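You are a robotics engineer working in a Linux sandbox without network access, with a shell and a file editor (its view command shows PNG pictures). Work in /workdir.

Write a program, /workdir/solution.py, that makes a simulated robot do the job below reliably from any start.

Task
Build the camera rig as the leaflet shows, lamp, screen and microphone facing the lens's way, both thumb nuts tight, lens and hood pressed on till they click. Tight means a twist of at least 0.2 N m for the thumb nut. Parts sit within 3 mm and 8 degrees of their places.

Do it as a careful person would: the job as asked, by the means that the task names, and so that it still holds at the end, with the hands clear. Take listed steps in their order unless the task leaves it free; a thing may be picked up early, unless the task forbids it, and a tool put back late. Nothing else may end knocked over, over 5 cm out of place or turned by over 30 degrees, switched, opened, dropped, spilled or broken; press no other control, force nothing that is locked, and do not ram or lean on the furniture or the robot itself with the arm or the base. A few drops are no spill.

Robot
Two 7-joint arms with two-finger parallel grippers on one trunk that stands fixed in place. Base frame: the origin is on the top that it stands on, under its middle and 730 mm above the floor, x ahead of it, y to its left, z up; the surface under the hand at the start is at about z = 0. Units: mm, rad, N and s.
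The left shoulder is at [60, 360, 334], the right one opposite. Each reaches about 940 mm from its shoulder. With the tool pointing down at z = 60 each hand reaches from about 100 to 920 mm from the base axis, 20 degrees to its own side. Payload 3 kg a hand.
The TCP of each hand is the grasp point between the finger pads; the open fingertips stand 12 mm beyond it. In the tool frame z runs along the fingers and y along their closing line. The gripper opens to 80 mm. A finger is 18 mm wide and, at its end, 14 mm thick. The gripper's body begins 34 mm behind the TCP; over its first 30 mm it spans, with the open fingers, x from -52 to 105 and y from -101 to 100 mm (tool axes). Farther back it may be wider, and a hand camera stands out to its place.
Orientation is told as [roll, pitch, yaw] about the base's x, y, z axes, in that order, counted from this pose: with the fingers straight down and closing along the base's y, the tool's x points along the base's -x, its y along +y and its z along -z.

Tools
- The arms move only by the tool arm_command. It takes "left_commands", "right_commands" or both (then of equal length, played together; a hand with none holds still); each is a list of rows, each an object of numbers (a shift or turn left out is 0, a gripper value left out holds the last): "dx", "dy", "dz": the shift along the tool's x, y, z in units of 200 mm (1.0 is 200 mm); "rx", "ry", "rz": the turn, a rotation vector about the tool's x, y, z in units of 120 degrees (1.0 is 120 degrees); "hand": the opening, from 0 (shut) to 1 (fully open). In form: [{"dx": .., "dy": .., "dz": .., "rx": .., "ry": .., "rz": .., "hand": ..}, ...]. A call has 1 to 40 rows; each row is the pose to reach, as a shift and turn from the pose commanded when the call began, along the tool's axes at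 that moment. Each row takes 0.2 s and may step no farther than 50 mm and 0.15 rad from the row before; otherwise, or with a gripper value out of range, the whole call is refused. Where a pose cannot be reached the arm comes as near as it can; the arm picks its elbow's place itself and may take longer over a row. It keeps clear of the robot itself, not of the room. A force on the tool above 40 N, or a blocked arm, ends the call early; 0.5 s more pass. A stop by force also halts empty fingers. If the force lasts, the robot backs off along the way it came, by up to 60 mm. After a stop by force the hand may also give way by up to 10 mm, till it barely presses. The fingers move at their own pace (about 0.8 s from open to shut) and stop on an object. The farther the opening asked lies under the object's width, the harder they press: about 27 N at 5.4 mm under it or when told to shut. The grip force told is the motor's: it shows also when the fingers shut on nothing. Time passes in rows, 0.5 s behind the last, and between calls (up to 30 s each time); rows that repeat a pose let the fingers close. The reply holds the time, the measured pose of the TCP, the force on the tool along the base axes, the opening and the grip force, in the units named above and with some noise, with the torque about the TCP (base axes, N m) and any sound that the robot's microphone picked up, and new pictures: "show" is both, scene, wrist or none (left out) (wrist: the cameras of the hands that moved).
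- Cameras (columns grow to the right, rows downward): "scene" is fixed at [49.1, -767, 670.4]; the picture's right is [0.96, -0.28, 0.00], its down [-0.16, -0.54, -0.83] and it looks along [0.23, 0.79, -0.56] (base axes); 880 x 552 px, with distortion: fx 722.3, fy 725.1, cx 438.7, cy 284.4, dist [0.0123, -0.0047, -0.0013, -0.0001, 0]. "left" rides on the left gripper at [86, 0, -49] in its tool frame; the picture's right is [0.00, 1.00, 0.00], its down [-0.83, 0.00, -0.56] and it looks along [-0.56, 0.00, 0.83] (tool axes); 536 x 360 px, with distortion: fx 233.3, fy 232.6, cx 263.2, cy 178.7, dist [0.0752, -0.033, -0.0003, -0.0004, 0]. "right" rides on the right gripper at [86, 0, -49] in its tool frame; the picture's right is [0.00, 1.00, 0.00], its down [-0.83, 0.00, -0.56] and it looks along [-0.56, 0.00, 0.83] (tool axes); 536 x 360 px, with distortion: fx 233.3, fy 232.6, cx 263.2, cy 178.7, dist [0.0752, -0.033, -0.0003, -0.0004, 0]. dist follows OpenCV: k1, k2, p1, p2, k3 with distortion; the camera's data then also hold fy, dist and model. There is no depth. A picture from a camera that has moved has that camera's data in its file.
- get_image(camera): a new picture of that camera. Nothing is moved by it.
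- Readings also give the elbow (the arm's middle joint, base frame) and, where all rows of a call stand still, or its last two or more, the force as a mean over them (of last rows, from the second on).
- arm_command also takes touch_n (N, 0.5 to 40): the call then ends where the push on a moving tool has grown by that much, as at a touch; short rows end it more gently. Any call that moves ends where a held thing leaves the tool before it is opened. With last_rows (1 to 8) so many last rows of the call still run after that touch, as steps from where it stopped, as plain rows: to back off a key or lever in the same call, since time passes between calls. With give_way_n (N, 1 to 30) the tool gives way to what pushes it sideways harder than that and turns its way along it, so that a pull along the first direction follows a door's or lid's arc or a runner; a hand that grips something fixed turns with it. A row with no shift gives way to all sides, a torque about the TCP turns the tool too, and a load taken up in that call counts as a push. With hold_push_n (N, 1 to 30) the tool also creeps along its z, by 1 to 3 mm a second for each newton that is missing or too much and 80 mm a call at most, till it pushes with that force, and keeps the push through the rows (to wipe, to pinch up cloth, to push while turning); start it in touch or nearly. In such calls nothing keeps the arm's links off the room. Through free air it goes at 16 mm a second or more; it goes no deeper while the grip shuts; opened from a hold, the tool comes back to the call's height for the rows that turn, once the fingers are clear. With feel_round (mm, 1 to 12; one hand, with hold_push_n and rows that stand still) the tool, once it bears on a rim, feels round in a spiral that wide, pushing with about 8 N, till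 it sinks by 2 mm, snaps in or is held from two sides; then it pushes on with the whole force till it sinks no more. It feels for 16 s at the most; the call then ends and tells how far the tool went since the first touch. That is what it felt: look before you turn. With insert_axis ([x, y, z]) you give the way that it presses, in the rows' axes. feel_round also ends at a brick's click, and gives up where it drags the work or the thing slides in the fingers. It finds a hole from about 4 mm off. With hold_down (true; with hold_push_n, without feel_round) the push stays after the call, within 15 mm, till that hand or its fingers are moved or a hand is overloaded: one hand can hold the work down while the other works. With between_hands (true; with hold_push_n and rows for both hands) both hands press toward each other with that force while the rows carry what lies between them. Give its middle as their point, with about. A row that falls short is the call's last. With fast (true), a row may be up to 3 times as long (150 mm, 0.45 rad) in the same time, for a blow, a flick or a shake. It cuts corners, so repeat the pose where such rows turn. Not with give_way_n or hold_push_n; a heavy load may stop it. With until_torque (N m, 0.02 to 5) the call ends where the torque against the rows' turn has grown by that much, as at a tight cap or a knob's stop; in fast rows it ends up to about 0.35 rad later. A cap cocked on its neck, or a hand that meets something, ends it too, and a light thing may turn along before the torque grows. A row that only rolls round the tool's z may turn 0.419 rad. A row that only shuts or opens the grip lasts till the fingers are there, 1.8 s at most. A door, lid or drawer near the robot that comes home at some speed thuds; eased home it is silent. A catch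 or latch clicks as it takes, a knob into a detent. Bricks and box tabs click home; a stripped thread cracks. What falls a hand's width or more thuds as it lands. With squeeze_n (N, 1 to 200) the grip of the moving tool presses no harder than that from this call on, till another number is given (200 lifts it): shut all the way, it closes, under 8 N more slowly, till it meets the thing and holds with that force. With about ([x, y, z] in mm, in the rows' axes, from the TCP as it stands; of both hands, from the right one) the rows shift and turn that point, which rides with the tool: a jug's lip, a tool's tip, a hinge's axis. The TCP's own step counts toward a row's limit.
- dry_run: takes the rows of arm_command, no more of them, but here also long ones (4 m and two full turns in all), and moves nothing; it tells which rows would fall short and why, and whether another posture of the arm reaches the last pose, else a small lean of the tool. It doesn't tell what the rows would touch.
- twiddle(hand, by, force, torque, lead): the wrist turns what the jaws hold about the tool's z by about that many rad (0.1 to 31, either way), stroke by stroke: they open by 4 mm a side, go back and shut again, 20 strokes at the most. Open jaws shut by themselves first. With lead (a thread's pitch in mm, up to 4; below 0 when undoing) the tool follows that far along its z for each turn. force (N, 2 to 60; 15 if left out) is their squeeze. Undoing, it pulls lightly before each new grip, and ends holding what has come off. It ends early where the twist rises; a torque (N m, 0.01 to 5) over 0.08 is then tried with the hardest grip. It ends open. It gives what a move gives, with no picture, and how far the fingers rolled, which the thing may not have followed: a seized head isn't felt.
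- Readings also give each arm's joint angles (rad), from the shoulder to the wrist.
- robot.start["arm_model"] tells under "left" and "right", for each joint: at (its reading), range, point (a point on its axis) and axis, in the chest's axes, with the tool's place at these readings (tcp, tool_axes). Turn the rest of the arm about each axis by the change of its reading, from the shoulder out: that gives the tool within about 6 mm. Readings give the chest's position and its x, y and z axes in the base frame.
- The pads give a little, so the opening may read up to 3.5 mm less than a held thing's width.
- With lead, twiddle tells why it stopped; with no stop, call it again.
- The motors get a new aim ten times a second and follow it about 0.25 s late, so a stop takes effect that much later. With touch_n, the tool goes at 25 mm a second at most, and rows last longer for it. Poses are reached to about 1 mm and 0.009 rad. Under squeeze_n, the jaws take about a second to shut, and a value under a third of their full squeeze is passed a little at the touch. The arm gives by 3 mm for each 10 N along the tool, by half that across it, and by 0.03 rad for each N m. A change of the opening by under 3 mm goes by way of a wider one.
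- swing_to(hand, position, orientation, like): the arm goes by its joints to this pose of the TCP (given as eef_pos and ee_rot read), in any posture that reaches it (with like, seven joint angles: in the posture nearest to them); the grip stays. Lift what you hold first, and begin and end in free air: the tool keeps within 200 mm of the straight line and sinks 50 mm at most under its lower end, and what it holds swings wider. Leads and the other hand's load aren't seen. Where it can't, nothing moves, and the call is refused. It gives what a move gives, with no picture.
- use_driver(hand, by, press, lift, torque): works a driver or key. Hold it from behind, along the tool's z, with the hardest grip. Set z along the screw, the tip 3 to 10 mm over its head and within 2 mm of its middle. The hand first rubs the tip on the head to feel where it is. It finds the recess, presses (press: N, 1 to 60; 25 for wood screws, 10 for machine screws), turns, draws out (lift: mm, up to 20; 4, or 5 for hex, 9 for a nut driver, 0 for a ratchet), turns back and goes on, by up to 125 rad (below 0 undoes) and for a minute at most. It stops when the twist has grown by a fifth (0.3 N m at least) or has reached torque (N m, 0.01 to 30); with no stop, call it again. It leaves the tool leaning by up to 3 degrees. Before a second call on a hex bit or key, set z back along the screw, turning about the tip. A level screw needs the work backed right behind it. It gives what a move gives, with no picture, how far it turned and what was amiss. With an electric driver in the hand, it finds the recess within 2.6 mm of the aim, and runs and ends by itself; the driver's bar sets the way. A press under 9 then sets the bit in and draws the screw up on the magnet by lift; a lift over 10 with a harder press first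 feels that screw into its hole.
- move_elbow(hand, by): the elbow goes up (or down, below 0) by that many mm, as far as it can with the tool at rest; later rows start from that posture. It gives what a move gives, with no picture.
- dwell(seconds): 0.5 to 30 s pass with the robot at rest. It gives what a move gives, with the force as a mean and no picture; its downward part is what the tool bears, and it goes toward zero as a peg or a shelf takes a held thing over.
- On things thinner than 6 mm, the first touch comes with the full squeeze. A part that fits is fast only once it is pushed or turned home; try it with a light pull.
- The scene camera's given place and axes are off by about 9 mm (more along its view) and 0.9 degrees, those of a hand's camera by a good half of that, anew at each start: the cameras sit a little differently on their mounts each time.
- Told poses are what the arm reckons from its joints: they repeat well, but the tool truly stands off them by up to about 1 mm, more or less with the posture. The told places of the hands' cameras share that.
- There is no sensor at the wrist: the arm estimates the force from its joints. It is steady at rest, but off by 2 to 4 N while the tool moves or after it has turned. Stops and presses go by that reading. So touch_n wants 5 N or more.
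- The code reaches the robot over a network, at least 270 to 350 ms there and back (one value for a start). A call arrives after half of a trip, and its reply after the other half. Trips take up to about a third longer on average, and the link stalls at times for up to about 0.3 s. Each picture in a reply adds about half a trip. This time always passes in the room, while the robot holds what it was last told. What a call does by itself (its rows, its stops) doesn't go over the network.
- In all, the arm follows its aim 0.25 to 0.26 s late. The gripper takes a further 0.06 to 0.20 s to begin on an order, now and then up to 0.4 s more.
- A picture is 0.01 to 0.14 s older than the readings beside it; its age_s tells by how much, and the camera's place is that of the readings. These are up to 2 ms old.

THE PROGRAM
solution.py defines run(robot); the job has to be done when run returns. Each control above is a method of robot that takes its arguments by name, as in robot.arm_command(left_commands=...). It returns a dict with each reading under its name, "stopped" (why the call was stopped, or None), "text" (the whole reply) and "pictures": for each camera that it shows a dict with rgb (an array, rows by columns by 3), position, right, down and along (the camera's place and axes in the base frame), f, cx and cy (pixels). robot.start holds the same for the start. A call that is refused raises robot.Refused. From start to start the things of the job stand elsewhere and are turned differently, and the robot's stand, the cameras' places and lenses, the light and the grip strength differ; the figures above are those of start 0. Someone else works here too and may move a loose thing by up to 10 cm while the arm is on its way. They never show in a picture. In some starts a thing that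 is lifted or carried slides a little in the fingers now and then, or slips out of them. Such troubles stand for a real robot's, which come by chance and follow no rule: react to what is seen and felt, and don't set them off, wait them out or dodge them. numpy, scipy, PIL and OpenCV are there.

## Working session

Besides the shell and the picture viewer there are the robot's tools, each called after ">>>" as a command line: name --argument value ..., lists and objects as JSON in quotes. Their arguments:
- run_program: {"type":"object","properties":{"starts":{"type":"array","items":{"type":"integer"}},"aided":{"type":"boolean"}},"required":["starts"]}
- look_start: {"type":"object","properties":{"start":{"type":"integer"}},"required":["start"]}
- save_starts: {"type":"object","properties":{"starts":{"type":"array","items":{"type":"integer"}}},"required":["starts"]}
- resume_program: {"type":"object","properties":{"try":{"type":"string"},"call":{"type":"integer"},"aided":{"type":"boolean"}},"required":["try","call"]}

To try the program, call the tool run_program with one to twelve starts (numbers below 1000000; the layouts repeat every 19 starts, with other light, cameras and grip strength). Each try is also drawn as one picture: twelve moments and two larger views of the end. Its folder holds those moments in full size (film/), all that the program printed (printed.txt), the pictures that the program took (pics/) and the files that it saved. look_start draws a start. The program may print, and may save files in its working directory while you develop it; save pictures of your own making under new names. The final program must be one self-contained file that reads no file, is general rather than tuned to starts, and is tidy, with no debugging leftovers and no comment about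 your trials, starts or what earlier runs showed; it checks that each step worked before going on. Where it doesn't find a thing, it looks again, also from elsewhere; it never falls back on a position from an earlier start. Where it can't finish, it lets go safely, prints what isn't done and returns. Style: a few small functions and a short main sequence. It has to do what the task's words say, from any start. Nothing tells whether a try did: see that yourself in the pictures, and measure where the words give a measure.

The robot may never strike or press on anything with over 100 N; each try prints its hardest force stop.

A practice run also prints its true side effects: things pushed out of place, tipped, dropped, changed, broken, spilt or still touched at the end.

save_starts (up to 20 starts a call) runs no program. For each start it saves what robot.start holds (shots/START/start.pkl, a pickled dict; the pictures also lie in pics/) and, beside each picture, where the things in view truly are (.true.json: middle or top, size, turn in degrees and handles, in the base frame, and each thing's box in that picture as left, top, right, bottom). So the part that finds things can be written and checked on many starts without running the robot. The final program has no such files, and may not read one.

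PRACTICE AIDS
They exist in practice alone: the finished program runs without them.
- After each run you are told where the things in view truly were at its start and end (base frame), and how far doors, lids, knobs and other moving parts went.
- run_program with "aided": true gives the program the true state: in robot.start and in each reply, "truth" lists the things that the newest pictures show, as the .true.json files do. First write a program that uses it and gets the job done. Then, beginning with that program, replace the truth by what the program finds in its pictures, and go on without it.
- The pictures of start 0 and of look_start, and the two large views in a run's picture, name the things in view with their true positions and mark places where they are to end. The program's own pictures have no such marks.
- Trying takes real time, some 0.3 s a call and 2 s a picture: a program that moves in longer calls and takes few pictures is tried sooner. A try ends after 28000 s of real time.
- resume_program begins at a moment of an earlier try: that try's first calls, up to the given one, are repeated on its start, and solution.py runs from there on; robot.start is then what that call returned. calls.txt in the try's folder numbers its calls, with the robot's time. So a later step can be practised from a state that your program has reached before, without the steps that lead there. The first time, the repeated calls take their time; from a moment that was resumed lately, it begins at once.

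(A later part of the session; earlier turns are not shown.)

```bash
cd /workdir/dev; cat i_bench.py j_plan.py
```

```text
from g_survey import *
from h_find import *
# ---------------------------------------------------------------- the robot and what it knows of its table

MAST = Shape(cylinder(55, (0, 40), 'slate'), block((-130, 50), 34, (0, 85), 'slate'), block((-90, -4), 22, (0, 900), 'slate'), step=7).points
# Camera places for the left arm (the right one mirrors them), each with the bearing and dip of the view.
SURVEY = [((400, 430, 400), 15, 45), ((450, 340, 400), 35, 62), ((410, 380, 400), 0, 85), ((270, 300, 400), 0, 88), ((250, 80, 400), -35, 88),
          ((420, -20, 400), -60, 75), ((430, 200, 385), -45, 50), ((400, 60, 370), 0, 40), ((440, -40, 400), 55, 55), ((430, 130, 400), 85, 80)]
NEXT_DOOR = [((440, -560, 400), 0, 45), ((470, -330, 400), -15, 52)]
# Parts that are easily told apart come first, so that they hide their pixels from the search for the others.
SEARCH_ORDER = ('baseplate', 'camera', 'release plate', 'filter', 'memory card', 'bridge bar', 'side grip', 'side grip', 'battery', 'power bank',
                'shock mount', 'thumb nut', 'thumb nut', 'windscreen', 'lens', 'monitor', 'hood', 'lamp', 'microphone')
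IN_HOLDER = {name: Shape(*SHAPES[name].solids, holder) for name, holder in HOLDERS.items()}
SURE = 0.8


def in_holder(part):
    return part.shape is IN_HOLDER.get(part.name)


def sight(bearing, dip):
    return (turn(Z, bearing) @ turn(Y, dip))[:3, 0]


def camera_at(place, bearing, dip):
    """The tool pose that puts the hand camera at a place, looking along a bearing and down by dip degrees."""
    return shift(*place) @ turn(Z, bearing) @ turn(Y, dip - 55.8) @ TOOL_DOWN @ shift(*-CAMERA_MOUNT[:3, 3])


class Bench:
    """Both arms, the things of known shape, other clutter and the flat bounds of the room."""

    def __init__(self, robot):
        self.robot, self.arms = robot, [Arm(robot, side) for side in ('left', 'right')]
        self.things, self.lost, self.bounds = [], [], np.array([[*Z, 272]])
        self.clutter = self.stands = np.zeros((0, 3))
        self.parked, self.kept_free = {}, np.zeros((0, 4, 4))

    def other(self, arm):
        return self.arms[arm is self.arms[0]]

    def named(self, name):
        return [thing for thing in self.things if thing.name == name]

    def rig(self):
        return [thing for thing in self.things if thing.lineage()[-1].name == 'baseplate']

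    def standing(self, without=()):
        """The things that no hand holds."""
        return [thing for thing in self.things if thing.lineage()[-1].parent is None and thing not in without]

    def obstacles(self, arm, without=(), parked=False):
        other = self.other(arm)
        points = np.vstack([MAST, self.clutter, self.stands] + [thing.points() for thing in self.standing(without)])
        return Obstacles(points, self.bounds, self.parked[other] if parked else other.spheres())

    def look(self, arm, hide_load=False):
        picture = self.robot.get_image(camera=arm.side)['pictures'][arm.side]
        hidden = np.vstack([self.other(arm).spheres(snug=True), arm.chain.trunk_balls(), carried(arm.load + [0, 0, 0, 5], arm.pose)[:hide_load * len(arm.load)]])
        snapshot(self, arm, picture, hidden)  # dev
        return View(picture, arm, hidden)

    def go(self, arm, poses):
        """Takes the tool to the first of the poses that it can reach on a clear way; False if there is none."""
        obstacles = self.obstacles(arm)
        postures, costs = arm.postures(np.array(poses), obstacles, arm.shape(), 8)
        return any(arm.travel(q, obstacles) for q in postures[np.isfinite(costs)][:4])

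    def park(self, arm):
        home = shift(330, arm.outward * 430, 480) @ TOOL_DOWN
        if np.abs(gap(arm.pose, home)).max() > 10 and not self.go(arm, [home]):
            raise Trouble(f'the {arm.side} arm finds no way to its side')
        self.parked[arm] = arm.spheres()


def take_survey(bench, stray=0):
    """Pictures of the whole table from both hands, from places up to stray mm off the usual ones."""
    views = []
    for arm in bench.arms:
        bench.park(bench.other(arm))
        mirrored = [((x, arm.outward * y, z), arm.outward * bearing, dip) for (x, y, z), bearing, dip in SURVEY]
        for place, bearing, dip in NEXT_DOOR * (arm.side == 'right') + mirrored:
            if bench.go(arm, [camera_at(place + stray * RNG.uniform((-1, -0.5, 0), (0.3, 0.5, 0.5)), bearing, dip)]):
                views.append(bench.look(arm, hide_load=True))
    bench.park(bench.arms[1])
    return views


def table_area(bench, margin=0):
    """Low and high corner of the stretch of table in front of the leaflet."""
    x, y = bench.named('leaflet')[0].pose[:2, 3]
    return (40, y - 520 - margin), (x + 190, y + 500)


def look_round(bench, point, nearest=270):
    """Pictures of a place from several sides."""
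    views = []
    for arm in sorted(bench.arms, key=lambda arm: abs(np.linalg.norm((point - arm.chain.points[0])[:2]) - 480) + 150 * bool(arm.held)):
        if len(views) < 3:
            bench.park(bench.other(arm))
            facing = np.degrees(np.arctan2(*(point - arm.chain.points[0])[1::-1]))
            for bearing, dip in ((-75, 50), (0, 45), (0, 85), (75, 50)):
                places = [point - (nearest + more) * sight(facing + bearing, dip) for more in (0, 60, 130, 200)]
                if bench.go(arm, [camera_at(place, facing + bearing, dip) for place in places]):
                    views.append(bench.look(arm, hide_load=True))
    return views


def look_across(bench, arm):
    """A picture from the other hand (if it has room) of what a hand holds, from where much of it shows beside the fingers."""
    other, part, hand = bench.other(arm), arm.held, carried(hand_balls(arm.opening), arm.pose)
    points, offers = some(part.points(), 50), []
    for bearing, dip, distance in grid(span(0, 340, 20), (5, 18, 32), (190, 250, 330)):
        eye = part.centre - distance * sight(bearing, dip)
        past_hand = np.linalg.norm(np.cross(unit(points - eye)[:, None], hand[:, :3] - eye), axis=2) > hand[:, 3]
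        shown = past_hand.all(1) & (trace(bench.standing(), eye, points - eye)[0] > 1)
        offers.append((shown.mean() * np.clip(0.3 + abs(sight(bearing, dip) @ arm.pose[:3, 1]), 0, 1) / distance, camera_at(eye, bearing, dip + 18)))
    poses = [pose for _, pose in sorted(offers, key=lambda offer: -offer[0])[:110]]
    views = [bench.look(other)] if bench.go(other, poses) else []
    bench.park(other)
    return views


def find_part(name, votes, views, others):
    return find(name, IN_HOLDER.get(name, SHAPES[name]), shift(z=5 * (name in HOLDERS)), votes, views, others)


def find_parts(bench, views, enough):
    """Adds the parts that are not yet known. Returns the others: their names and the likeliest things."""
    votes, doubtful = Votes(views, bench.things, *table_area(bench)), []
    wanted = [(name, SURE) for k, name in enumerate(SEARCH_ORDER) if SEARCH_ORDER[:k + 1].count(name) > len(bench.named(name))]
    for k, (name, least) in enumerate(wanted):
        belief, thing = find_part(name, votes, views, bench.things)
        log('found', name, float(belief)) if belief < 0.85 else None  # dev
        if belief > least:
            bench.things.append(thing)
        elif [name for name, _ in wanted[:k + 1]].count(name) <= SEARCH_ORDER.count(name):
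            wanted.append((name, enough))
        else:
            doubtful.append((name, thing))
    return doubtful


def map_room(bench, views):
    """Sharpens the camera mounts on the parts, and notes the walls and the clutter."""
    parts = [thing for thing in bench.things if thing.name in SHAPES]
    fit([on_table(part) for part in parts] + [Leeway(arm.mount, (3, 3, 3, 0.5, 0.5, 0.5)) for arm in bench.arms]
        + [Leeway(view, (0.4, 0.4, 0.4, 0.06, 0.06, 0.06)) for view in views], views, bench.things, (3, 2), 150)
    for arm in bench.arms:
        arm.mount.seat = arm.mount.local
    fit([on_table(leaflet, (4, 4, 0, 0, 0, 0.5)) for leaflet in bench.named('leaflet')], views, bench.things)
    clutter = find_clutter(views, bench.things, *table_area(bench, 220))
    apart = cKDTree(np.vstack([thing.points()[:, :2] for thing in bench.things])).query(clutter[:, :2])[0]
    bench.clutter = clutter[(apart > 22) & (clutter @ bench.bounds[1, :3] - bench.bounds[1, 3] > 140)]
    bench.bounds[0, 3] = 0


def note_walls(bench):
    """Takes the back wall to be right behind the leaflets' stands, and the left wall some way from the first leaflet."""
    feet = np.array([shift(*leaflet.pose[:2, 3]) @ turn(Z, heading(leaflet.pose)) for leaflet in bench.named('leaflet')])
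    back = max(apply(feet, CHEEKS)[..., 0].max(), (feet[:, 0, 3].min() + 224) * (len(feet) > 1))
    bench.bounds = np.array([bench.bounds[0], [*-X, -back], [*-Y, -feet[0, 1, 3] - 635]])
    bench.stands = apply(feet, CHEEKS).reshape(-1, 3)


def explore(bench):
    """Looks the table over till the leaflet and all parts are found."""
    for arm in bench.arms:
        arm.move(moved(arm.pose, Z * max(0, 400 - arm.pose[2, 3])))
    views, doubtful = [], []
    for k, enough in enumerate((SURE, 0.75, 0.7, 0.62, 0.55)):
        places = [thing.centre for _, thing in doubtful if thing]
        views += sum((look_round(bench, place) for place in places), []) if places and k != 3 else take_survey(bench, 25 * k)
        bench.things = bench.things or find_leaflets(calibrate(bench.arms, views), views)
        doubtful = [('leaflet', None)]
        if bench.things:
            note_walls(bench)
            doubtful = find_parts(bench, views, enough)
        if not doubtful:
            map_room(bench, views)
            save(bench, '_explored')  # dev
            return
    raise Stuck('these are nowhere to be seen: ' + ', '.join(name for name, _ in doubtful))
from i_bench import *
# ---------------------------------------------------------------- choosing how to hold a part

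TILTS = span(-60, 60, 12)
BY_X, BY_Y = turn(Z, 90), np.eye(4)
# Pinches: width, lie of the closing line, the pads' middle, its sideways shifts, the level that the tips stay above, awkwardness.
PINCHES = {
    'baseplate': [(18, BY_X, (55, 38, 112), (0,), 14, 0), (18, BY_Y, (55, 38, 112), (0,), 14, 0.3)],
    'release plate': [(70, BY_X, (0, 0, 0), (0, 11, -11), 0, 0), (40, BY_Y, (0, 0, 0), (0, 20, -20), 0, 0), (32, BY_X, (0, 0, 12), (0,), 11.5, 0.3),
                      (10, BY_Y, (0, 0, 12), (0,), 11.5, 0.5)],
    'power bank': [(32, BY_Y, (0, 0, 30), (0, 16, -16), 13, 0), (60, BY_X, (0, 0, 30), (0,), 13, 0)],
    'camera': [(53, BY_Y, (0, -3.5, 51), (0,), 0, 0), (46, BY_Y, (0, 0, 56), (38, -38), 0, 0.8)],
    'memory card': [(2.2, BY_X, (0, 0, 31), (0,), 20, 0)],
    'battery': [(18, BY_X, (0, 0, 40), (0,), 30, 0), (30, BY_Y, (0, 0, 40), (0,), 30, 0)],
    'side grip': [(27.8, BY_Y, (0, 0, 79), (0,), 0, 0)],
    'bridge bar': [(36, BY_Y, (0, 0, 0), (0, 20, -20, 45, -45, 70, -70), -0.5, 0), (12, BY_X, (-24, 0, 8), (0,), 7.5, 1)],
    'thumb nut': [(27, BY_Y, (0, 0, 0), (0,), 3, 0)],
    'lens': [(48, BY_Y, (0, 0, 28), (0,), 8, 0)],
    'hood': [(53.6, BY_Y, (0, 0, 15), (0,), 0, 0)],
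    'shock mount': [(24, BY_Y, (0, 0, 13), (0,), 0, 0), (20, BY_X, (0, 0, 13), (0,), 0, 0)],
    'lamp': [(56, BY_X, (0, 0, 40), (0,), 0, 0), (22, BY_Y, (0, 0, 42), (0, 12, -12), 0, 0.2)],
    'microphone': [(19, BY_X, (0, 0, 25), (0, 22), 0, 0)] + [(width, BY_X @ turn(X, roll), (0, 0, 25.5), (aside,), 0, 1)
                                                              for width, aside in ((19, 22), (17, -24)) for roll in (0, -24, 24)],
    'filter': [(3, BY_Y, (0, 0, 54), (0, 12, -12), 48, 0)],
    'windscreen': [(29.2, BY_Y, (0, 0, 19), (0,), 0, 0)],
    'monitor': [(20, BY_Y, (0, 0, 48), (0, 25, -25), 0, 0)],
}
# Picks in tight spots: how much wider the fingers open, and how far askew (degrees) and off centre they may come.
AWKWARD = [(10, (0, -5, 5), (0,)), (22, (-18, 18, -26, 26, -34, 34), (0,)), (30, (0, -5, 5), (-10, 10)), (55, (0, -5, 5), (-19, 19)), (55, (-25, 25, -45, 45), (0,))]
STRETCH = span(0, 240, 8)
ROOMY = 18.0
THIN = 6.0


class Hold:
    """The tool's pose in a part's frame, the width between the pads and how awkward it is."""

    def __init__(self, pose, width, cost=0.0):
        self.pose, self.width, self.cost = pose, width, cost


def loose_parts(bench, but=None):
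    """The parts that stand on the table by themselves and may be set aside."""
    return [thing for thing in bench.things if thing.name in PINCHES and thing.name != 'baseplate'
            and thing.parent is None and not in_holder(thing) and thing is not but]


def pad_contact(points, facing, rim):
    """For a part's surface in the tool frame: where the pads, less a rim, would bear, how far apart, and on how many points; None if they get no hold."""
    x, y, z = points.T
    beyond = np.maximum(np.abs(x) - 9, z - 12)
    pad = (beyond < 1.5) & (z > -8)
    sides = [points[pad & (beyond < -rim) & (side * facing > 0.97) & (side * y > np.max(side * y, where=pad, initial=-1e3) - 0.5)] for side in (1, -1)]
    if min(map(len, sides)):
        a, b = (side.mean(0) for side in sides)
        if a[1] - b[1] < 72 and np.linalg.norm((a - b)[::2]) < 3 and np.abs(y[beyond < 2] - (a[1] + b[1]) / 2).max() < (a[1] - b[1]) / 2 + 5:
            return (a + b) / 2, a[1] - b[1], min(map(len, sides))


def palm_is_clear(shape, pose):
    body = carried(HAND_BALLS, pose)
    return (shape.depth(body[:, :3]) - body[:, 3]).min() > 1


@functools.lru_cache
def fallen_holds(name, now, then):
    """Ways to hold a part in one rest with which it can be set down in another (both by number): the firmest for each slant."""
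    shape, rest, goal, found = SHAPES[name], rests(name)[now], rests(name)[then], []
    middle, height = shape.points.mean(0), apply(rest, shape.points)[:, 2].max()
    along, up = grid(span(-42, 42, 3), np.arange(0.4, height, 3)).T
    for yaw, tilt in grid((0, 90, 180, 270), span(-72, 72, 12 if now == then else 6)):
        slant = turn(Z, yaw) @ turn(Y, tilt) @ TOOL_DOWN
        lowest = lambda pose: (carried(hand_balls(50), frame(R=pose[:3, :3])) @ [0, 0, 1, -1]).min()
        poses = inv(rest) @ moved(np.tile(slant, (len(up), 1, 1)), np.outer(along, turn(Z, yaw)[:3, 0]) + np.outer(up - lowest(slant), Z))
        poses, offers = poses[(goal @ poses)[:, 2, 3] + lowest(goal @ poses[0]) > 0.3], []
        for pose in sorted(poses, key=lambda pose: np.linalg.norm(pose[:3, 3] - middle))[:60]:
            contact = pad_contact(apply(inv(pose), shape.points), shape.skin[:, 3:6] @ pose[:3, 1], 1.5 * (height > THIN))
            if contact and len(offers) < 20:
                spot, width, count = contact
                lever = np.linalg.norm((spot - apply(inv(pose), middle))[::2])
                offers.append(Hold(pose @ shift(y=spot[1]), width, lever / 30 + 2 / count ** 0.5 + (tilt / 80) ** 2 + (goal @ pose)[2, 2] + 1))
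        found += [hold for hold in sorted(offers, key=lambda hold: hold.cost) if palm_is_clear(shape, hold.pose)][:1]
    return found


def next_rest(part):
    """The rest that a fallen part is best turned to on its way to standing upright."""
    count = len(rests(part.name))
    effort = [[min((1 + hold.cost ** 2 for hold in fallen_holds(part.name, now, then)), default=0) if now not in (0, then) else 0
               for now in range(count)] for then in range(count)]
    following = shortest_path(np.array(effort, float), indices=0, return_predecessors=True)[1][rest_of(part)]
    if following < 0:
        raise Stuck(f'the {part.name} lies so that it cannot be stood up')
    return following


def holds(part, tilts=TILTS, back=3, up=0):
    """Ways to hold a part; if it stands upright, with the pads' middle back mm short of the pinch and up mm above it."""
    if has_fallen(part.name, part.pose):
        return fallen_holds(part.name, rest_of(part), rest_of(part))
    found = []
    for width, lie, middle, shifts, level, cost in PINCHES[part.name]:
        for aside, flip, tilt in itertools.product(shifts, (0, 180)[:1 + (part.name in ONE_WAY)], tilts):
            lift = max(up, level + 1.5 + 9 * np.abs(turn(Y, tilt)[0, :3]).sum() - middle[2])
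            pose = shift(*middle) @ lie @ shift(aside, 0, lift) @ turn(Z, flip) @ turn(Y, tilt) @ TOOL_DOWN @ shift(z=-back)
            if palm_is_clear(part.shape, pose) and (carried(HAND_BALLS, pose) @ [0, 0, 1, -1]).min() > 2.7:
                found.append(Hold(pose, width, cost + abs(tilt) / 100 + 0.1 * (tilt < 0) + abs(aside) / 50))
    return found


def cover(shape):
    """Small spheres all over a shape."""
    points = shape.points[np.unique(np.rint(shape.points / 7), axis=0, return_index=True)[1]]
    return np.c_[points, np.full(len(points), 1.0)]


def clearance(obstacles, poses, opening):
    """Room round the hand at each pose; the fingers may come 2.5 mm closer to things than the body."""
    shape = hand_balls(opening)
    return np.minimum(obstacles.hand_room(poses, shape[:len(HAND_BALLS)]) - 2.5, obstacles.hand_room(poses, shape[len(HAND_BALLS):]))


def way_out(obstacles, pose, way, length, opening, load=np.zeros((0, 4))):
    """Shifts that lead length mm along way and then up to where hand and load have most room, and the least room on them; None if blocked."""
    offsets = np.outer(np.minimum(STRETCH, length), way) + np.outer(np.maximum(STRETCH - length, 0), Z)
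    poses, rooms, best = moved(np.tile(pose, (len(offsets), 1, 1)), offsets), [], (2.0, None)
    for i, out in enumerate(STRETCH >= length):
        if i % 5 == 0:
            rooms.extend(clearance(obstacles, poses[i:i + 5], opening))
        room = min(rooms[i], obstacles.hand_room(poses[i:i + 1], load)[0]) if out and len(load) else rooms[i]
        if out and room > best[0] + 1:
            best = room, (np.array([length * way, offsets[i]]), min(rooms[:i + 1]))
        if room < 0.2 or best[0] > ROOMY:
            break
    return best[1]


class Stop:
    """Where a hand picks up or sets down: the hold, the part's pose, the opening, and the ways out when empty and when laden."""

    def __init__(self, hold, part_pose, opening, load, empty, laden):
        self.hold, self.part_pose, self.pose, self.opening, self.load = hold, part_pose, part_pose @ hold.pose, opening, load
        self.empty, self.laden, self.cost = empty[0], laden[0], hold.cost / 2 + 1.5 / (1 + min(empty[1], laden[1]))
        self.arm, self.postures, self.askew = None, None, False

    def sweep(self):
        """Spheres that cover what the arm and its load pass through."""
        hand, spheres = hand_balls(self.opening), [self.arm.chain.link_balls(self.postures[:1])[1][0] + [0, 0, 0, 4]]
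        for way, shape in ((self.empty, hand), (self.laden, np.vstack([hand, self.load]))):
            spheres += [carried(shape, moved(self.pose, share * offset)) for offset in way for share in (0, 0.33, 0.67, 1)]
        return np.vstack(spheres)


def reachable(arm, obstacles, stops):
    """Copies of those stops whose ways the arm can follow, with its postures at the stop and at the ends of both ways."""
    shape, poses = HAND_BALLS[::6], np.array([stop.pose for stop in stops])
    q, cost = arm.postures(poses, obstacles, shape, -8)
    postures = [q]
    for ways in np.array([(stop.empty, stop.laden) for stop in stops]).transpose(1, 2, 0, 3):
        end = q
        for offsets in ways:
            end, ok = arm.chain.solve(moved(poses, offsets), end, 7)
            cost[~ok | (arm.chain.slack(end) < 0.05) | (obstacles.arm_room(arm.chain, end, shape) < -8)] = np.inf
        postures.append(end)
    failures = sum((np.abs(poses - shunned).max(1) < [0.3, 0.3, 0.3, 25]).all(1) for shunned in arm.shunned)
    cost += np.where(failures < 2, 2 * failures, np.inf)
    for k in np.flatnonzero(np.isfinite(cost)):
        stop = copy.copy(stops[k])
        stop.arm, stop.postures, stop.cost = arm, np.array(postures)[:, k], stop.cost + cost[k]
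        yield stop


def stops_at(bench, part, poses, options, wider, length, without=(), lifted=True, skews=((0, 0),)):
    """Stops for the optional holds on a part at any of the poses, with any of the skews (turn and shift) from the pinch.

    The fingers open by wider mm, the part leaves by length mm along its own z (upwards if it has fallen), and the things without are ignored.
    """
    arms = [part.parent] if part.parent in bench.arms else bench.arms
    obstacles, spheres, stops = bench.obstacles(arms[0], [part, *without], parked=True), cover(SHAPES[part.name]), []
    fallen = has_fallen(part.name, poses[0])
    for hold in options:
        opening, load = min(80, hold.width + wider), carried(spheres, inv(hold.pose))
        tool = poses @ hold.pose
        turned = np.vstack([swivelled(moved(poses, aside * tool[:, :3, 1]), tool[:, :3, 3], yaw) for yaw, aside in skews])
        for part_pose in turned[clearance(obstacles, turned @ hold.pose, opening) > 0.2]:
            pose = part_pose @ hold.pose
            empty = way_out(obstacles, pose, -pose[:3, 2], 56, opening) or way_out(obstacles, pose, Z, 56, opening)
            laden = way_out(obstacles, pose, Z if fallen else part_pose[:3, 2], length, opening, load) if empty and lifted else empty
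            if empty and not laden and len(skews) > 1:
                laden = way_out(obstacles, pose, unit(0.3 * Z - pose[:3, 2]), 56, hold.width, load)
            if laden:
                stops.append(Stop(hold, part_pose, opening, load, empty, laden))
    return [stop for arm in arms if stops for stop in reachable(arm, bench.obstacles(arm, [part, *without], parked=True), stops)]


def picks_of(bench, part, options, without=()):
    return stops_at(bench, part, part.pose @ symmetries(part.name), options, 14, 24, without)


def awkward_picks(bench, part, without):
    """Stops at a part that is hard to get at: steep or shallow pinches, or fingers that come askew or off centre and move it as they shut."""
    options = [hold for back, up in ((3, 0), (8, 0), (8, 6)) for hold in holds(part, span(-72, 72, 12), back, up)
               if part.shape.depth(apply(hold.pose, 7 * Z)) < 0]
    itself, others = Obstacles(part.points(), bench.bounds, None), bench.obstacles(bench.arms[0], [part, *without])
    bench = copy.copy(bench)
    bench.parked = {arm: spheres - [0, 0, 0, 20] for arm, spheres in bench.parked.items()}
    for wider, yaws, shifts in AWKWARD:
        stops = [stop for stop in stops_at(bench, part, part.pose @ symmetries(part.name), options, wider, 24, without, skews=grid(yaws, shifts))
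                 if others.hand_room(moved(stop.pose, 6 * Z)[None], stop.load)[0] > 2
                 and clearance(itself, np.array([moved(stop.pose, share * stop.empty[0]) for share in (0, 0.2, 0.4)]), stop.opening).min() > 1]
        for stop in stops:
            stop.askew = True
        if stops:
            return stops
    return []


def places_for(bench, part, step, options, without=()):
    if part.name == 'thumb nut':
        options = [hold for hold in options if hold.pose[2, 2] < -0.998 and abs(hold.pose[0, 3]) < 2]
    return stops_at(bench, part, step.goal(bench) @ symmetries(part.name), options, 7, step.depth + 14, without)


def cheapest(stops):
    return min(stops, key=lambda stop: stop.cost, default=None)


def best_pair(picks, places):
    """The cheapest pick and place that share arm and hold; None if there are none."""
    best = {(stop.arm, stop.hold): stop for stop in sorted(places, key=lambda stop: -stop.cost)}
    pairs = [(pick, best[pick.arm, pick.hold]) for pick in picks if (pick.arm, pick.hold) in best]
    return min(pairs, key=lambda pair: pair[0].cost + pair[1].cost, default=None)


def note_blockers(stops, things):
    """Notes for each stop which of the things are in its way, and adds their number to its cost."""
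    for stop in stops:
        spheres = stop.sweep()
        stop.blockers = []
        for thing in things:
            near = spheres[np.linalg.norm(spheres[:, :3] - thing.centre, axis=1) < spheres[:, 3] + thing.shape.radius + 5]
            if len(near) and (thing.shape.depth(apply(inv(thing.pose), near[:, :3])) - near[:, 3]).min() < 4:
                stop.blockers.append(thing)
        stop.cost += len(stop.blockers)
    return stops


def free_spots(bench, part, number, count=10):
    """Spots on the table with room all round, away from the rig and its front, best first: for each the part in a rest, turned every way."""
    rest = rests(part.name)[number]
    leaflet, bases = bench.named('leaflet')[0].pose, np.vstack([bench.named('baseplate')[0].pose[None], bench.kept_free])
    spots = grid(span(180, leaflet[0, 3] + 80, 20), leaflet[1, 3] + span(-330, 370, 20))
    trunks = [apply(shift(*arm.chain.points[0]), 90 * cylinder(90, (0, 1), 'white').ring(90, 10)) for arm in bench.arms]
    points = np.vstack([bench.obstacles(bench.arms[0], [part]).tree.data, *trunks, *apply(bases, SHAPES['baseplate'].points[::9])])
    room = cKDTree(points[:, :2]).query(spots)[0] - np.hypot(*apply(rest, SHAPES[part.name].points)[:, :2].T).max()
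    x, y, _ = apply(inv(bases[-1]), np.c_[spots, 0 * room]).T
    from_rig = np.hypot(np.maximum(np.abs(x) - 100, 0), np.maximum(np.abs(y + 90) - 150, 0))
    from_trunk = np.min([np.linalg.norm(spots - arm.chain.points[0][:2], axis=1) for arm in bench.arms], 0)
    score = np.where(room > 12, np.minimum(room, 90) + 0.4 * np.minimum(from_rig, 110) + 0.3 * np.minimum(from_trunk, 300), -np.inf)
    for _ in range(count):
        best = spots[score.argmax()]
        if np.isfinite(score.max()):
            yield shift(*best) @ SPINS[::2] @ rest
        score[np.linalg.norm(spots - best, axis=1) < 45] = -np.inf
```

```bash
cd /workdir/dev; cat k_hands.py
```

```text
from j_plan import *
# ---------------------------------------------------------------- the leaflet's steps


class Step:
    """A part, what it goes on, its pose there, and how far it slides on along its own -z."""

    def __init__(self, name, host, seat, depth):
        self.name, self.host, self.seat, self.depth = name, host, seat, depth

    def goal(self, bench):
        return bench.named(self.host)[0].pose @ self.seat


STEPS = [
    Step('release plate', 'baseplate', shift(0, -25, 14), 8),
    Step('power bank', 'baseplate', shift(-45, 36, 14), 12),
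    Step('camera', 'release plate', shift(z=12), 9),
    Step('memory card', 'camera', shift(40, 0, 44.3), 20),
    Step('battery', 'camera', shift(-40, 0, 34.3), 30),
    Step('side grip', 'baseplate', shift(-76, -25, 14), 105),
    Step('side grip', 'baseplate', shift(76, -25, 14), 105),
    Step('bridge bar', 'baseplate', shift(0, -25, 105), 14),
    Step('thumb nut', 'baseplate', shift(-76, -25, 113), 6),
    Step('thumb nut', 'baseplate', shift(76, -25, 113), 6),
    Step('lens', 'camera', shift(0, -23, 33.2) @ FORWARD, 7),
    Step('hood', 'lens', shift(z=44), 8),
    Step('shock mount', 'bridge bar', shift(34, 0, 8), 12),
    Step('lamp', 'bridge bar', shift(-24, 0, 8), 12),
    Step('microphone', 'shock mount', shift(0, 1.4, 22), 12),
    Step('filter', 'lamp', shift(0, -13.2, 8), 32),
    Step('windscreen', 'microphone', shift(0, -13, 25.5) @ FORWARD, 30),
    Step('monitor', 'baseplate', shift(55, 38, 125), 12),
]
TIGHT_SPOTS = ('release plate', 'lens', 'hood', 'windscreen')
CLICKING = ('lens', 'hood')
HARD_TO_SEE = ('memory card', 'filter', 'microphone')
ON_STUDS = ('shock mount', 'lamp', 'microphone', 'monitor')
PITCH = 1.25
FREE_RUN = 30  # rad that a nut turns freely, well short of its seat

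# ---------------------------------------------------------------- picking up and putting on


class Lost(Trouble):
    """A thing is not where it was thought to be."""

    def __init__(self, thing):
        super().__init__(f'the {thing.name} is not where it was')
        self.thing = thing


def enter(bench, stop, laden):
    """Brings the hand to the outer end of its way in to a stop. The stop is shunned till the visit has worked."""
    arm = stop.arm
    bench.park(bench.other(arm))
    arm.shunned.append(stop.pose)
    if not arm.travel(stop.postures[1 + laden], bench.obstacles(arm)):
        raise Trouble(f'the {arm.side} arm finds no clear way')
    arm.way_back = [moved(stop.pose, offset) for offset in (stop.laden if laden else stop.empty)]


def leave(arm, way):
    arm.shunned.pop()
    arm.way_back = [moved(arm.aim, offset) for offset in way]
    arm.back_out()


def check_grip(arm):
    if arm.is_empty():
        raise Lost(arm.held)


def confirm(bench, part, view):
    """Fits a standing part to a close view; if it fits badly, tries farther off."""
    start, tried = part.local, []
    for spread, reach in ((2.5, 16), (10, 50), (10, 50)):
        part.local = start
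        hunt(on_table(part), [part], [view], bench.things, on_table(part, (1, 1, 0, 0, 0, 1.5)).spread * spread, reach)
        tried.append((settle(part, [view], bench.things, (4, 2, 2), 400, (0,)) - 0.1 * bool(tried), part.local))
        if tried[0][0] > 0.75:
            break
    belief, part.local = max(tried, key=lambda t: t[0])
    log('close-up', part.name, [round(t[0].item(), 2) for t in tried], gap(start, part.local)[[0, 1, 5]])  # dev
    if belief < 0.55:
        part.local = start
        raise Lost(part)


def check_neighbours(bench, view):
    """Makes sure that the loose parts near the hand stand where they did."""
    for part in bench.things:
        if part.name in SHAPES and part not in bench.rig() and part.parent is None and np.linalg.norm(part.centre - view.tool[:3, 3]) < 220:
            start = part.local
            support, part.local = fit([on_table(part, (3, 3, 0, 0, 0, 2))], [view], bench.things, (4, 2), 120, unseen=1)[0], start
            if support < 0.25:
                log('neighbour', part.name, support)  # dev
                raise Lost(part)


def pick(bench, part, stop):
    arm, before = stop.arm, part.pose
    log('===== pick', part.name, arm.side, f'w{stop.hold.width} tilt {np.degrees(np.arcsin(stop.hold.pose[2, 0])):.0f} cost {stop.cost:.1f}')  # dev
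    arm.set_opening(stop.opening)
    enter(bench, stop, False)
    arm.reach(arm.way_back[0])
    view = bench.look(arm)
    confirm(bench, part, view)
    check_neighbours(bench, view)
    if np.abs(gap(before, part.pose)).max() > 6:
        arm.shunned.pop()
        raise Trouble(f'the {part.name} has moved')
    pose = part.pose @ inv(before) @ stop.pose
    arm.reach(moved(pose, 0.6 * stop.empty[0]), pose, step=5, touch_n=9)
    if part.points()[:, 2].max() < THIN:
        arm.move(moved(pose, -4 * Z), step=1, touch_n=5)
    arm.set_opening(0)
    log('opening', arm.opening, stop.hold.width)  # dev
    hold = Hold(inv(part.pose) @ pose, arm.opening) if stop.askew and arm.opening > stop.hold.width + 1.5 else stop.hold
    if not -4.5 < arm.opening - hold.width < 2.5 or arm.opening < 0.3 * hold.width:
        arm.set_opening(stop.opening)
        raise Lost(part)
    if in_holder(part):
        bench.things.append(Thing('holder', Shape(HOLDERS[part.name]), part.pose))
    part.shape = SHAPES[part.name]
    take_hold(arm, part, hold, nudge(gap(arm.pose, pose) * [1, 0, 1, 0, 1, 0]) @ inv(hold.pose))
    leave(arm, stop.laden)
    check_grip(arm)


def take_hold(arm, part, hold, grip):
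    part.parent, part.local = arm, grip
    arm.held, arm.hold, arm.grip, arm.load = part, hold, grip, carried(cover(part.shape), inv(hold.pose))


def in_hand(arm, share=1.0):
    """How the held part may differ from its grip, as far as the pads let it; the microphone can roll between them."""
    rolls = 3 * share * (arm.held.name == 'microphone')
    return Leeway(arm.held, (share, 0.15, 0.8 * share, 0.4 + rolls, share, 0.4 + rolls / 3), inv(arm.grip), arm.grip)


def across(views):
    """How the pictures after the first, which the other arm took, may be off."""
    return [Leeway(view, (1, 1, 1, 0.15, 0.15, 0.15), anchor=np.eye(4)) for view in views[1:]]


def likeliest_grip(bench, arm, views):
    """Tries the held part where it was gripped and slid from there. Returns how well the best is borne out, and how far that is off."""
    part, start, tried = arm.held, arm.grip, []
    for spread, reach, doubt in ((0, 0, 0), (2, 18, 0.06), (6, 40, 0.12), (12, 60, 0.12)):
        part.local = arm.grip = start
        if spread:
            hunt(in_hand(arm), [part], views, bench.things, spread * np.array([1, 0, 1, part.name == 'microphone', 1.4, 0]), reach)
            arm.grip = part.local
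        belief = fit([in_hand(arm), *across(views)], views, bench.things, (4, 2))[0] + 0.6 * colour_match(part, views, bench.things)
        tried.append((belief - doubt if spread else max(belief, 0.4), part.local))
        if spread and max(t[0] for t in tried) > 0.85:
            break
    arm.grip, (belief, part.local) = start, max(tried, key=lambda t: t[0])
    log('grip', len(views), [round(float(t[0]), 2) for t in tried], gap(inv(start), inv(part.local))[[0, 2, 4]])  # dev
    return belief, np.abs(gap(inv(start), inv(part.local))).max()


def gauge_grip(bench, arm, wary=False):
    """Finds how the part sits in the fingers, in doubt with the other hand's camera as well. Returns the pictures."""
    part, views = arm.held, [bench.look(arm)]
    belief, off = likeliest_grip(bench, arm, views)
    if wary or belief < 0.62 or off > 2:
        views += look_across(bench, arm)
        likeliest_grip(bench, arm, views)
    arm.grip = part.local
    if np.abs(gap(inv(part.local), arm.hold.pose)).max() > 3.5:
        take_hold(arm, part, Hold(inv(part.local), arm.hold.width), part.local)
        raise Trouble(f'the {part.name} has slid in the fingers')
    return views


def play_of(part):
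    """How a fitted part may sit on its host."""
    yaw = 0 if part.name in ROUND else 2 if part.name in ON_STUDS else 0.6
    return Leeway(part, (0.25, 0.25, 0.1, 0.15, 0.15, yaw), anchor=part.seat)


def gauge_rig(bench, views, spread=3, extra=()):
    """Fits the rig, which may be about spread mm off, to close views, together with the extra leeways."""
    base, *fitted = sorted(bench.rig(), key=lambda thing: len(thing.lineage()))
    start = shift(*base.pose[:2, 3]) @ turn(Z, heading(base.pose))
    stand = Leeway(base, (3 + spread, 3 + spread, 0.6, 0.1, 0.1, 1 + spread / 3), anchor=start)
    if spread:
        hunt(stand, bench.rig(), views, bench.things, (spread, spread, 0.5, 0, 0, spread / 3), 20 + 2 * spread)
    mounts = [Leeway(mount, (0.8, 0.8, 0.8, 0.15, 0.15, 0.15), anchor=mount.seat) for mount in {view.mount for view in views}]
    support = fit([stand, *map(play_of, fitted), *extra, *mounts], views, bench.things, (4, 2, 2))
    log('rig', support.round(2), 'base', stand.strayed().round(1), 'mount', mounts[0].strayed().round(1), *[e.strayed().round(1) for e in extra])  # dev
    if support[:1 + len(fitted)].max() < 0.5:
        for mount in mounts:
            mount.item.local = mount.anchor
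        raise Lost(base)


def line_up(bench, arm, host, hover, wary):
    """Brings the held part from the end of its way in to a pose on its host, as the hand cameras see both."""
    part, views = arm.held, gauge_grip(bench, arm, wary)
    gauge_rig(bench, views, 3, [in_hand(arm), *across(views)])
    check_neighbours(bench, views[0])
    arm.grip = part.local
    grip = in_hand(arm, 0.25 if views[1:] else 0.8)
    if np.abs(gap(arm.aim, arm.way_back[0])).max() > 1:
        arm.reach(arm.way_back[0])
    for _ in range(3):
        arm.ease_to(host.pose @ hover @ inv(part.local))
        gauge_rig(bench, [bench.look(arm)], 0, [grip])
        off = gap(host.pose @ hover, part.pose)
        log('off', off.round(1))  # dev
        if np.abs(off).max() < 1.5:
            break
    arm.ease_to(host.pose @ hover @ inv(part.local))


def insert(arm, step, goal, may_feel):
    """Slides the held part home; if it bears on the rim, the hand may feel for the opening. True if it is home."""
    axis, replies = goal[:3, 2], []

    def to_go():
        return gap(goal, arm.held.pose)[2]

    def push(till, stride, force):
        replies.append(arm.move(moved(arm.aim, -axis * (to_go() - till)), step=stride, touch_n=force))
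        log('push', f'{till:.0f}', gap(goal, arm.held.pose).round(1), 'TOUCH' * bool(replies[-1]['stopped']), replies[-1].get('heard') or '')  # dev

    push(step.depth - 5, 1, 6)
    if to_go() > step.depth - 3 and may_feel:
        replies.append(arm.follow([arm.aim] * 2, hold_push_n=10, feel_round=3, insert_axis=(-axis @ arm.aim[:3, :3]).tolist()))
        log('felt', gap(goal, arm.held.pose).round(1), replies[-1]['stopped'], replies[-1].get('heard') or '')  # dev
    if to_go() > step.depth - 2.7 or np.abs(gap(goal, arm.held.pose)[3:]).max() > 4:
        return False
    if to_go() > 6:
        push(3, 3, 8)
    push(-9, 1, 18 if step.name in CLICKING else 12)
    clicked = any('snap' in str(reply.get('heard')) for reply in replies)
    return clicked or (-5.5 < to_go() < min(step.depth / 2 - 0.5, 4.5) and step.name not in CLICKING)


def wrench(arm, torque):
    """One stroke with the hardest grip; True if it meets that torque. It starts open, so that the wrist's friction is not taken for the nut's."""
    arm.roll(np.clip(-1.4 - arm.q[6], -3, 0), 0.4)
    arm.roll(0.2, 0.2)
    arm.set_opening(0)
    check_grip(arm)
    stopped = arm.roll(2.4, 0.2, until_torque=torque)['stopped']
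    arm.set_opening(arm.hold.width + 12)
    return bool(stopped)


def screw_on(arm, step, goal):
    """Sets the held nut on its rod, runs it down and tightens it. True if it is tight; if not, it is held again."""
    arm.move(moved(arm.aim, -12 * Z), step=1, touch_n=6)
    start, turned, met = arm.aim[:3, 3], 0, 0
    log('on rod', gap(goal, arm.held.pose).round(1))  # dev
    for _ in range(4):
        if turned < FREE_RUN:
            turned += arm.twiddle(by=min(16, FREE_RUN + 3 - turned), lead=PITCH, torque=0.3)['fingers rolled']
            arm.reach(frame(start - (1 + turned * PITCH / (2 * np.pi)) * Z, arm.aim[:3, :3]))
    for _ in range(16 * (turned >= FREE_RUN)):
        met = met + 1 if wrench(arm, 0.25) else 0
        if met == 2:
            wrench(arm, 0.4)
            log('tight after', _)  # dev
            return True
    for _ in range(2 * (turned < FREE_RUN)):
        arm.twiddle(by=-turned / 2 - 3, lead=-PITCH)
    arm.set_opening(0)
    return False


def let_go(arm, stop):
    arm.held, arm.load = None, arm.load[:0]
    arm.set_opening(max(stop.opening, arm.opening))
    leave(arm, stop.empty)


def put_on(bench, arm, step):
    """Takes the held part to the rig and fits it."""
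    part, host = arm.held, bench.named(step.host)[0]
    stop = cheapest(places_for(bench, part, step, [arm.hold]))
    if stop is None:
        raise Trouble(f'the {part.name} cannot be put on as it is held')
    seat = inv(host.pose) @ stop.part_pose
    enter(bench, stop, True)
    for attempt in range(4):
        check_grip(arm)
        line_up(bench, arm, host, seat @ shift(z=step.depth + 4), attempt or part.name in HARD_TO_SEE)
        save(bench, '_hover')  # dev
        goal, off_centre = host.pose @ seat, np.hypot(*arm.hold.pose[:2, 3]) > 13
        if screw_on(arm, step, goal) if part.name == 'thumb nut' else insert(arm, step, goal, attempt or not off_centre):
            break
        check_grip(arm)
        if not arm.gets_to(frame(arm.way_back[0][:3, 3], arm.aim[:3, :3]), step=3, touch_n=12):
            print(f'The {part.name} holds fast, but was not felt to be home.')
            break
    else:
        raise Trouble(f'the {part.name} does not go on')
    part.parent, part.local, part.seat = host, step.seat, step.seat
    let_go(arm, stop)
    check_seated(bench, part, step, [bench.look(arm)])


def seating(bench, part, step, views):
    """Tries a fitted part at several heights over its seat. Returns how well the best is borne out, and how far it is off the seat."""
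    part.local, tried, spins = step.seat, [], part.name not in ROUND
    gauge_rig(bench, views)
    for share in (0, 0.5, 1):
        part.local = step.seat @ shift(z=share * step.depth)
        loose = Leeway(part, (1, 1, 0.7, 0.5, 0.5, 3 * spins))
        hunt(loose, [part], views, bench.things, (1, 1, 1, 0, 0, 2 * spins))
        tried.append((fit([loose], views, bench.things, (3, 2))[0] + 0.3 * colour_match(part, views, bench.things) - 0.08 * bool(share), part.local))
    belief, part.local = max(tried, key=lambda t: t[0])
    log('seated', part.name, *[f'{t[0]:.2f}' for t in tried], gap(step.seat, part.local).round(1))  # dev
    return belief, gap(step.seat, part.local)


def check_seated(bench, part, step, views):
    """Makes sure that a part sits in its place; if not, it counts as loose again."""
    for _ in range(2):
        belief, off = seating(bench, part, step, views)
        if (belief > 0.42 and np.linalg.norm(off[:3]) < 2.7) or part.name in ('thumb nut', *CLICKING):
            part.local = step.seat @ turn(Z, np.clip(off[5], -5, 5))
            return gauge_rig(bench, views, 0)
        views = views[:1] + look_round(bench, part.centre, 170)
    part.parent, part.local = None, part.pose
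    raise Trouble(f'the {part.name} is not home') if belief > 0.42 else Lost(part)


def put_down(bench, arm, targets):
    """Stands the held part on the table, at the first of the targets (sets of poses) where it can."""
    part = arm.held
    stop = next(filter(None, (cheapest(stops_at(bench, part, poses, [arm.hold], 14, 24)) for poses in targets)), None)
    if stop is None:
        raise Stuck(f'there is no room to put the {part.name} down')
    enter(bench, stop, True)
    check_grip(arm)
    gauge_grip(bench, arm)
    pose = stop.part_pose @ inv(part.local)
    arm.reach(arm.way_back[0])
    arm.reach(moved(pose, 6 * Z), step=5, touch_n=9)
    arm.move(moved(pose, -5 * Z), step=1, touch_n=6)
    log('put down', gap(stop.part_pose, part.pose).round(1))  # dev
    part.parent, part.local = None, stop.part_pose
    let_go(arm, stop)
    confirm(bench, part, bench.look(arm))


def put_away(bench, arm):
    put_down(bench, arm, (poses for rest in range(len(rests(arm.held.name))) for poses in free_spots(bench, arm.held, rest)))
```

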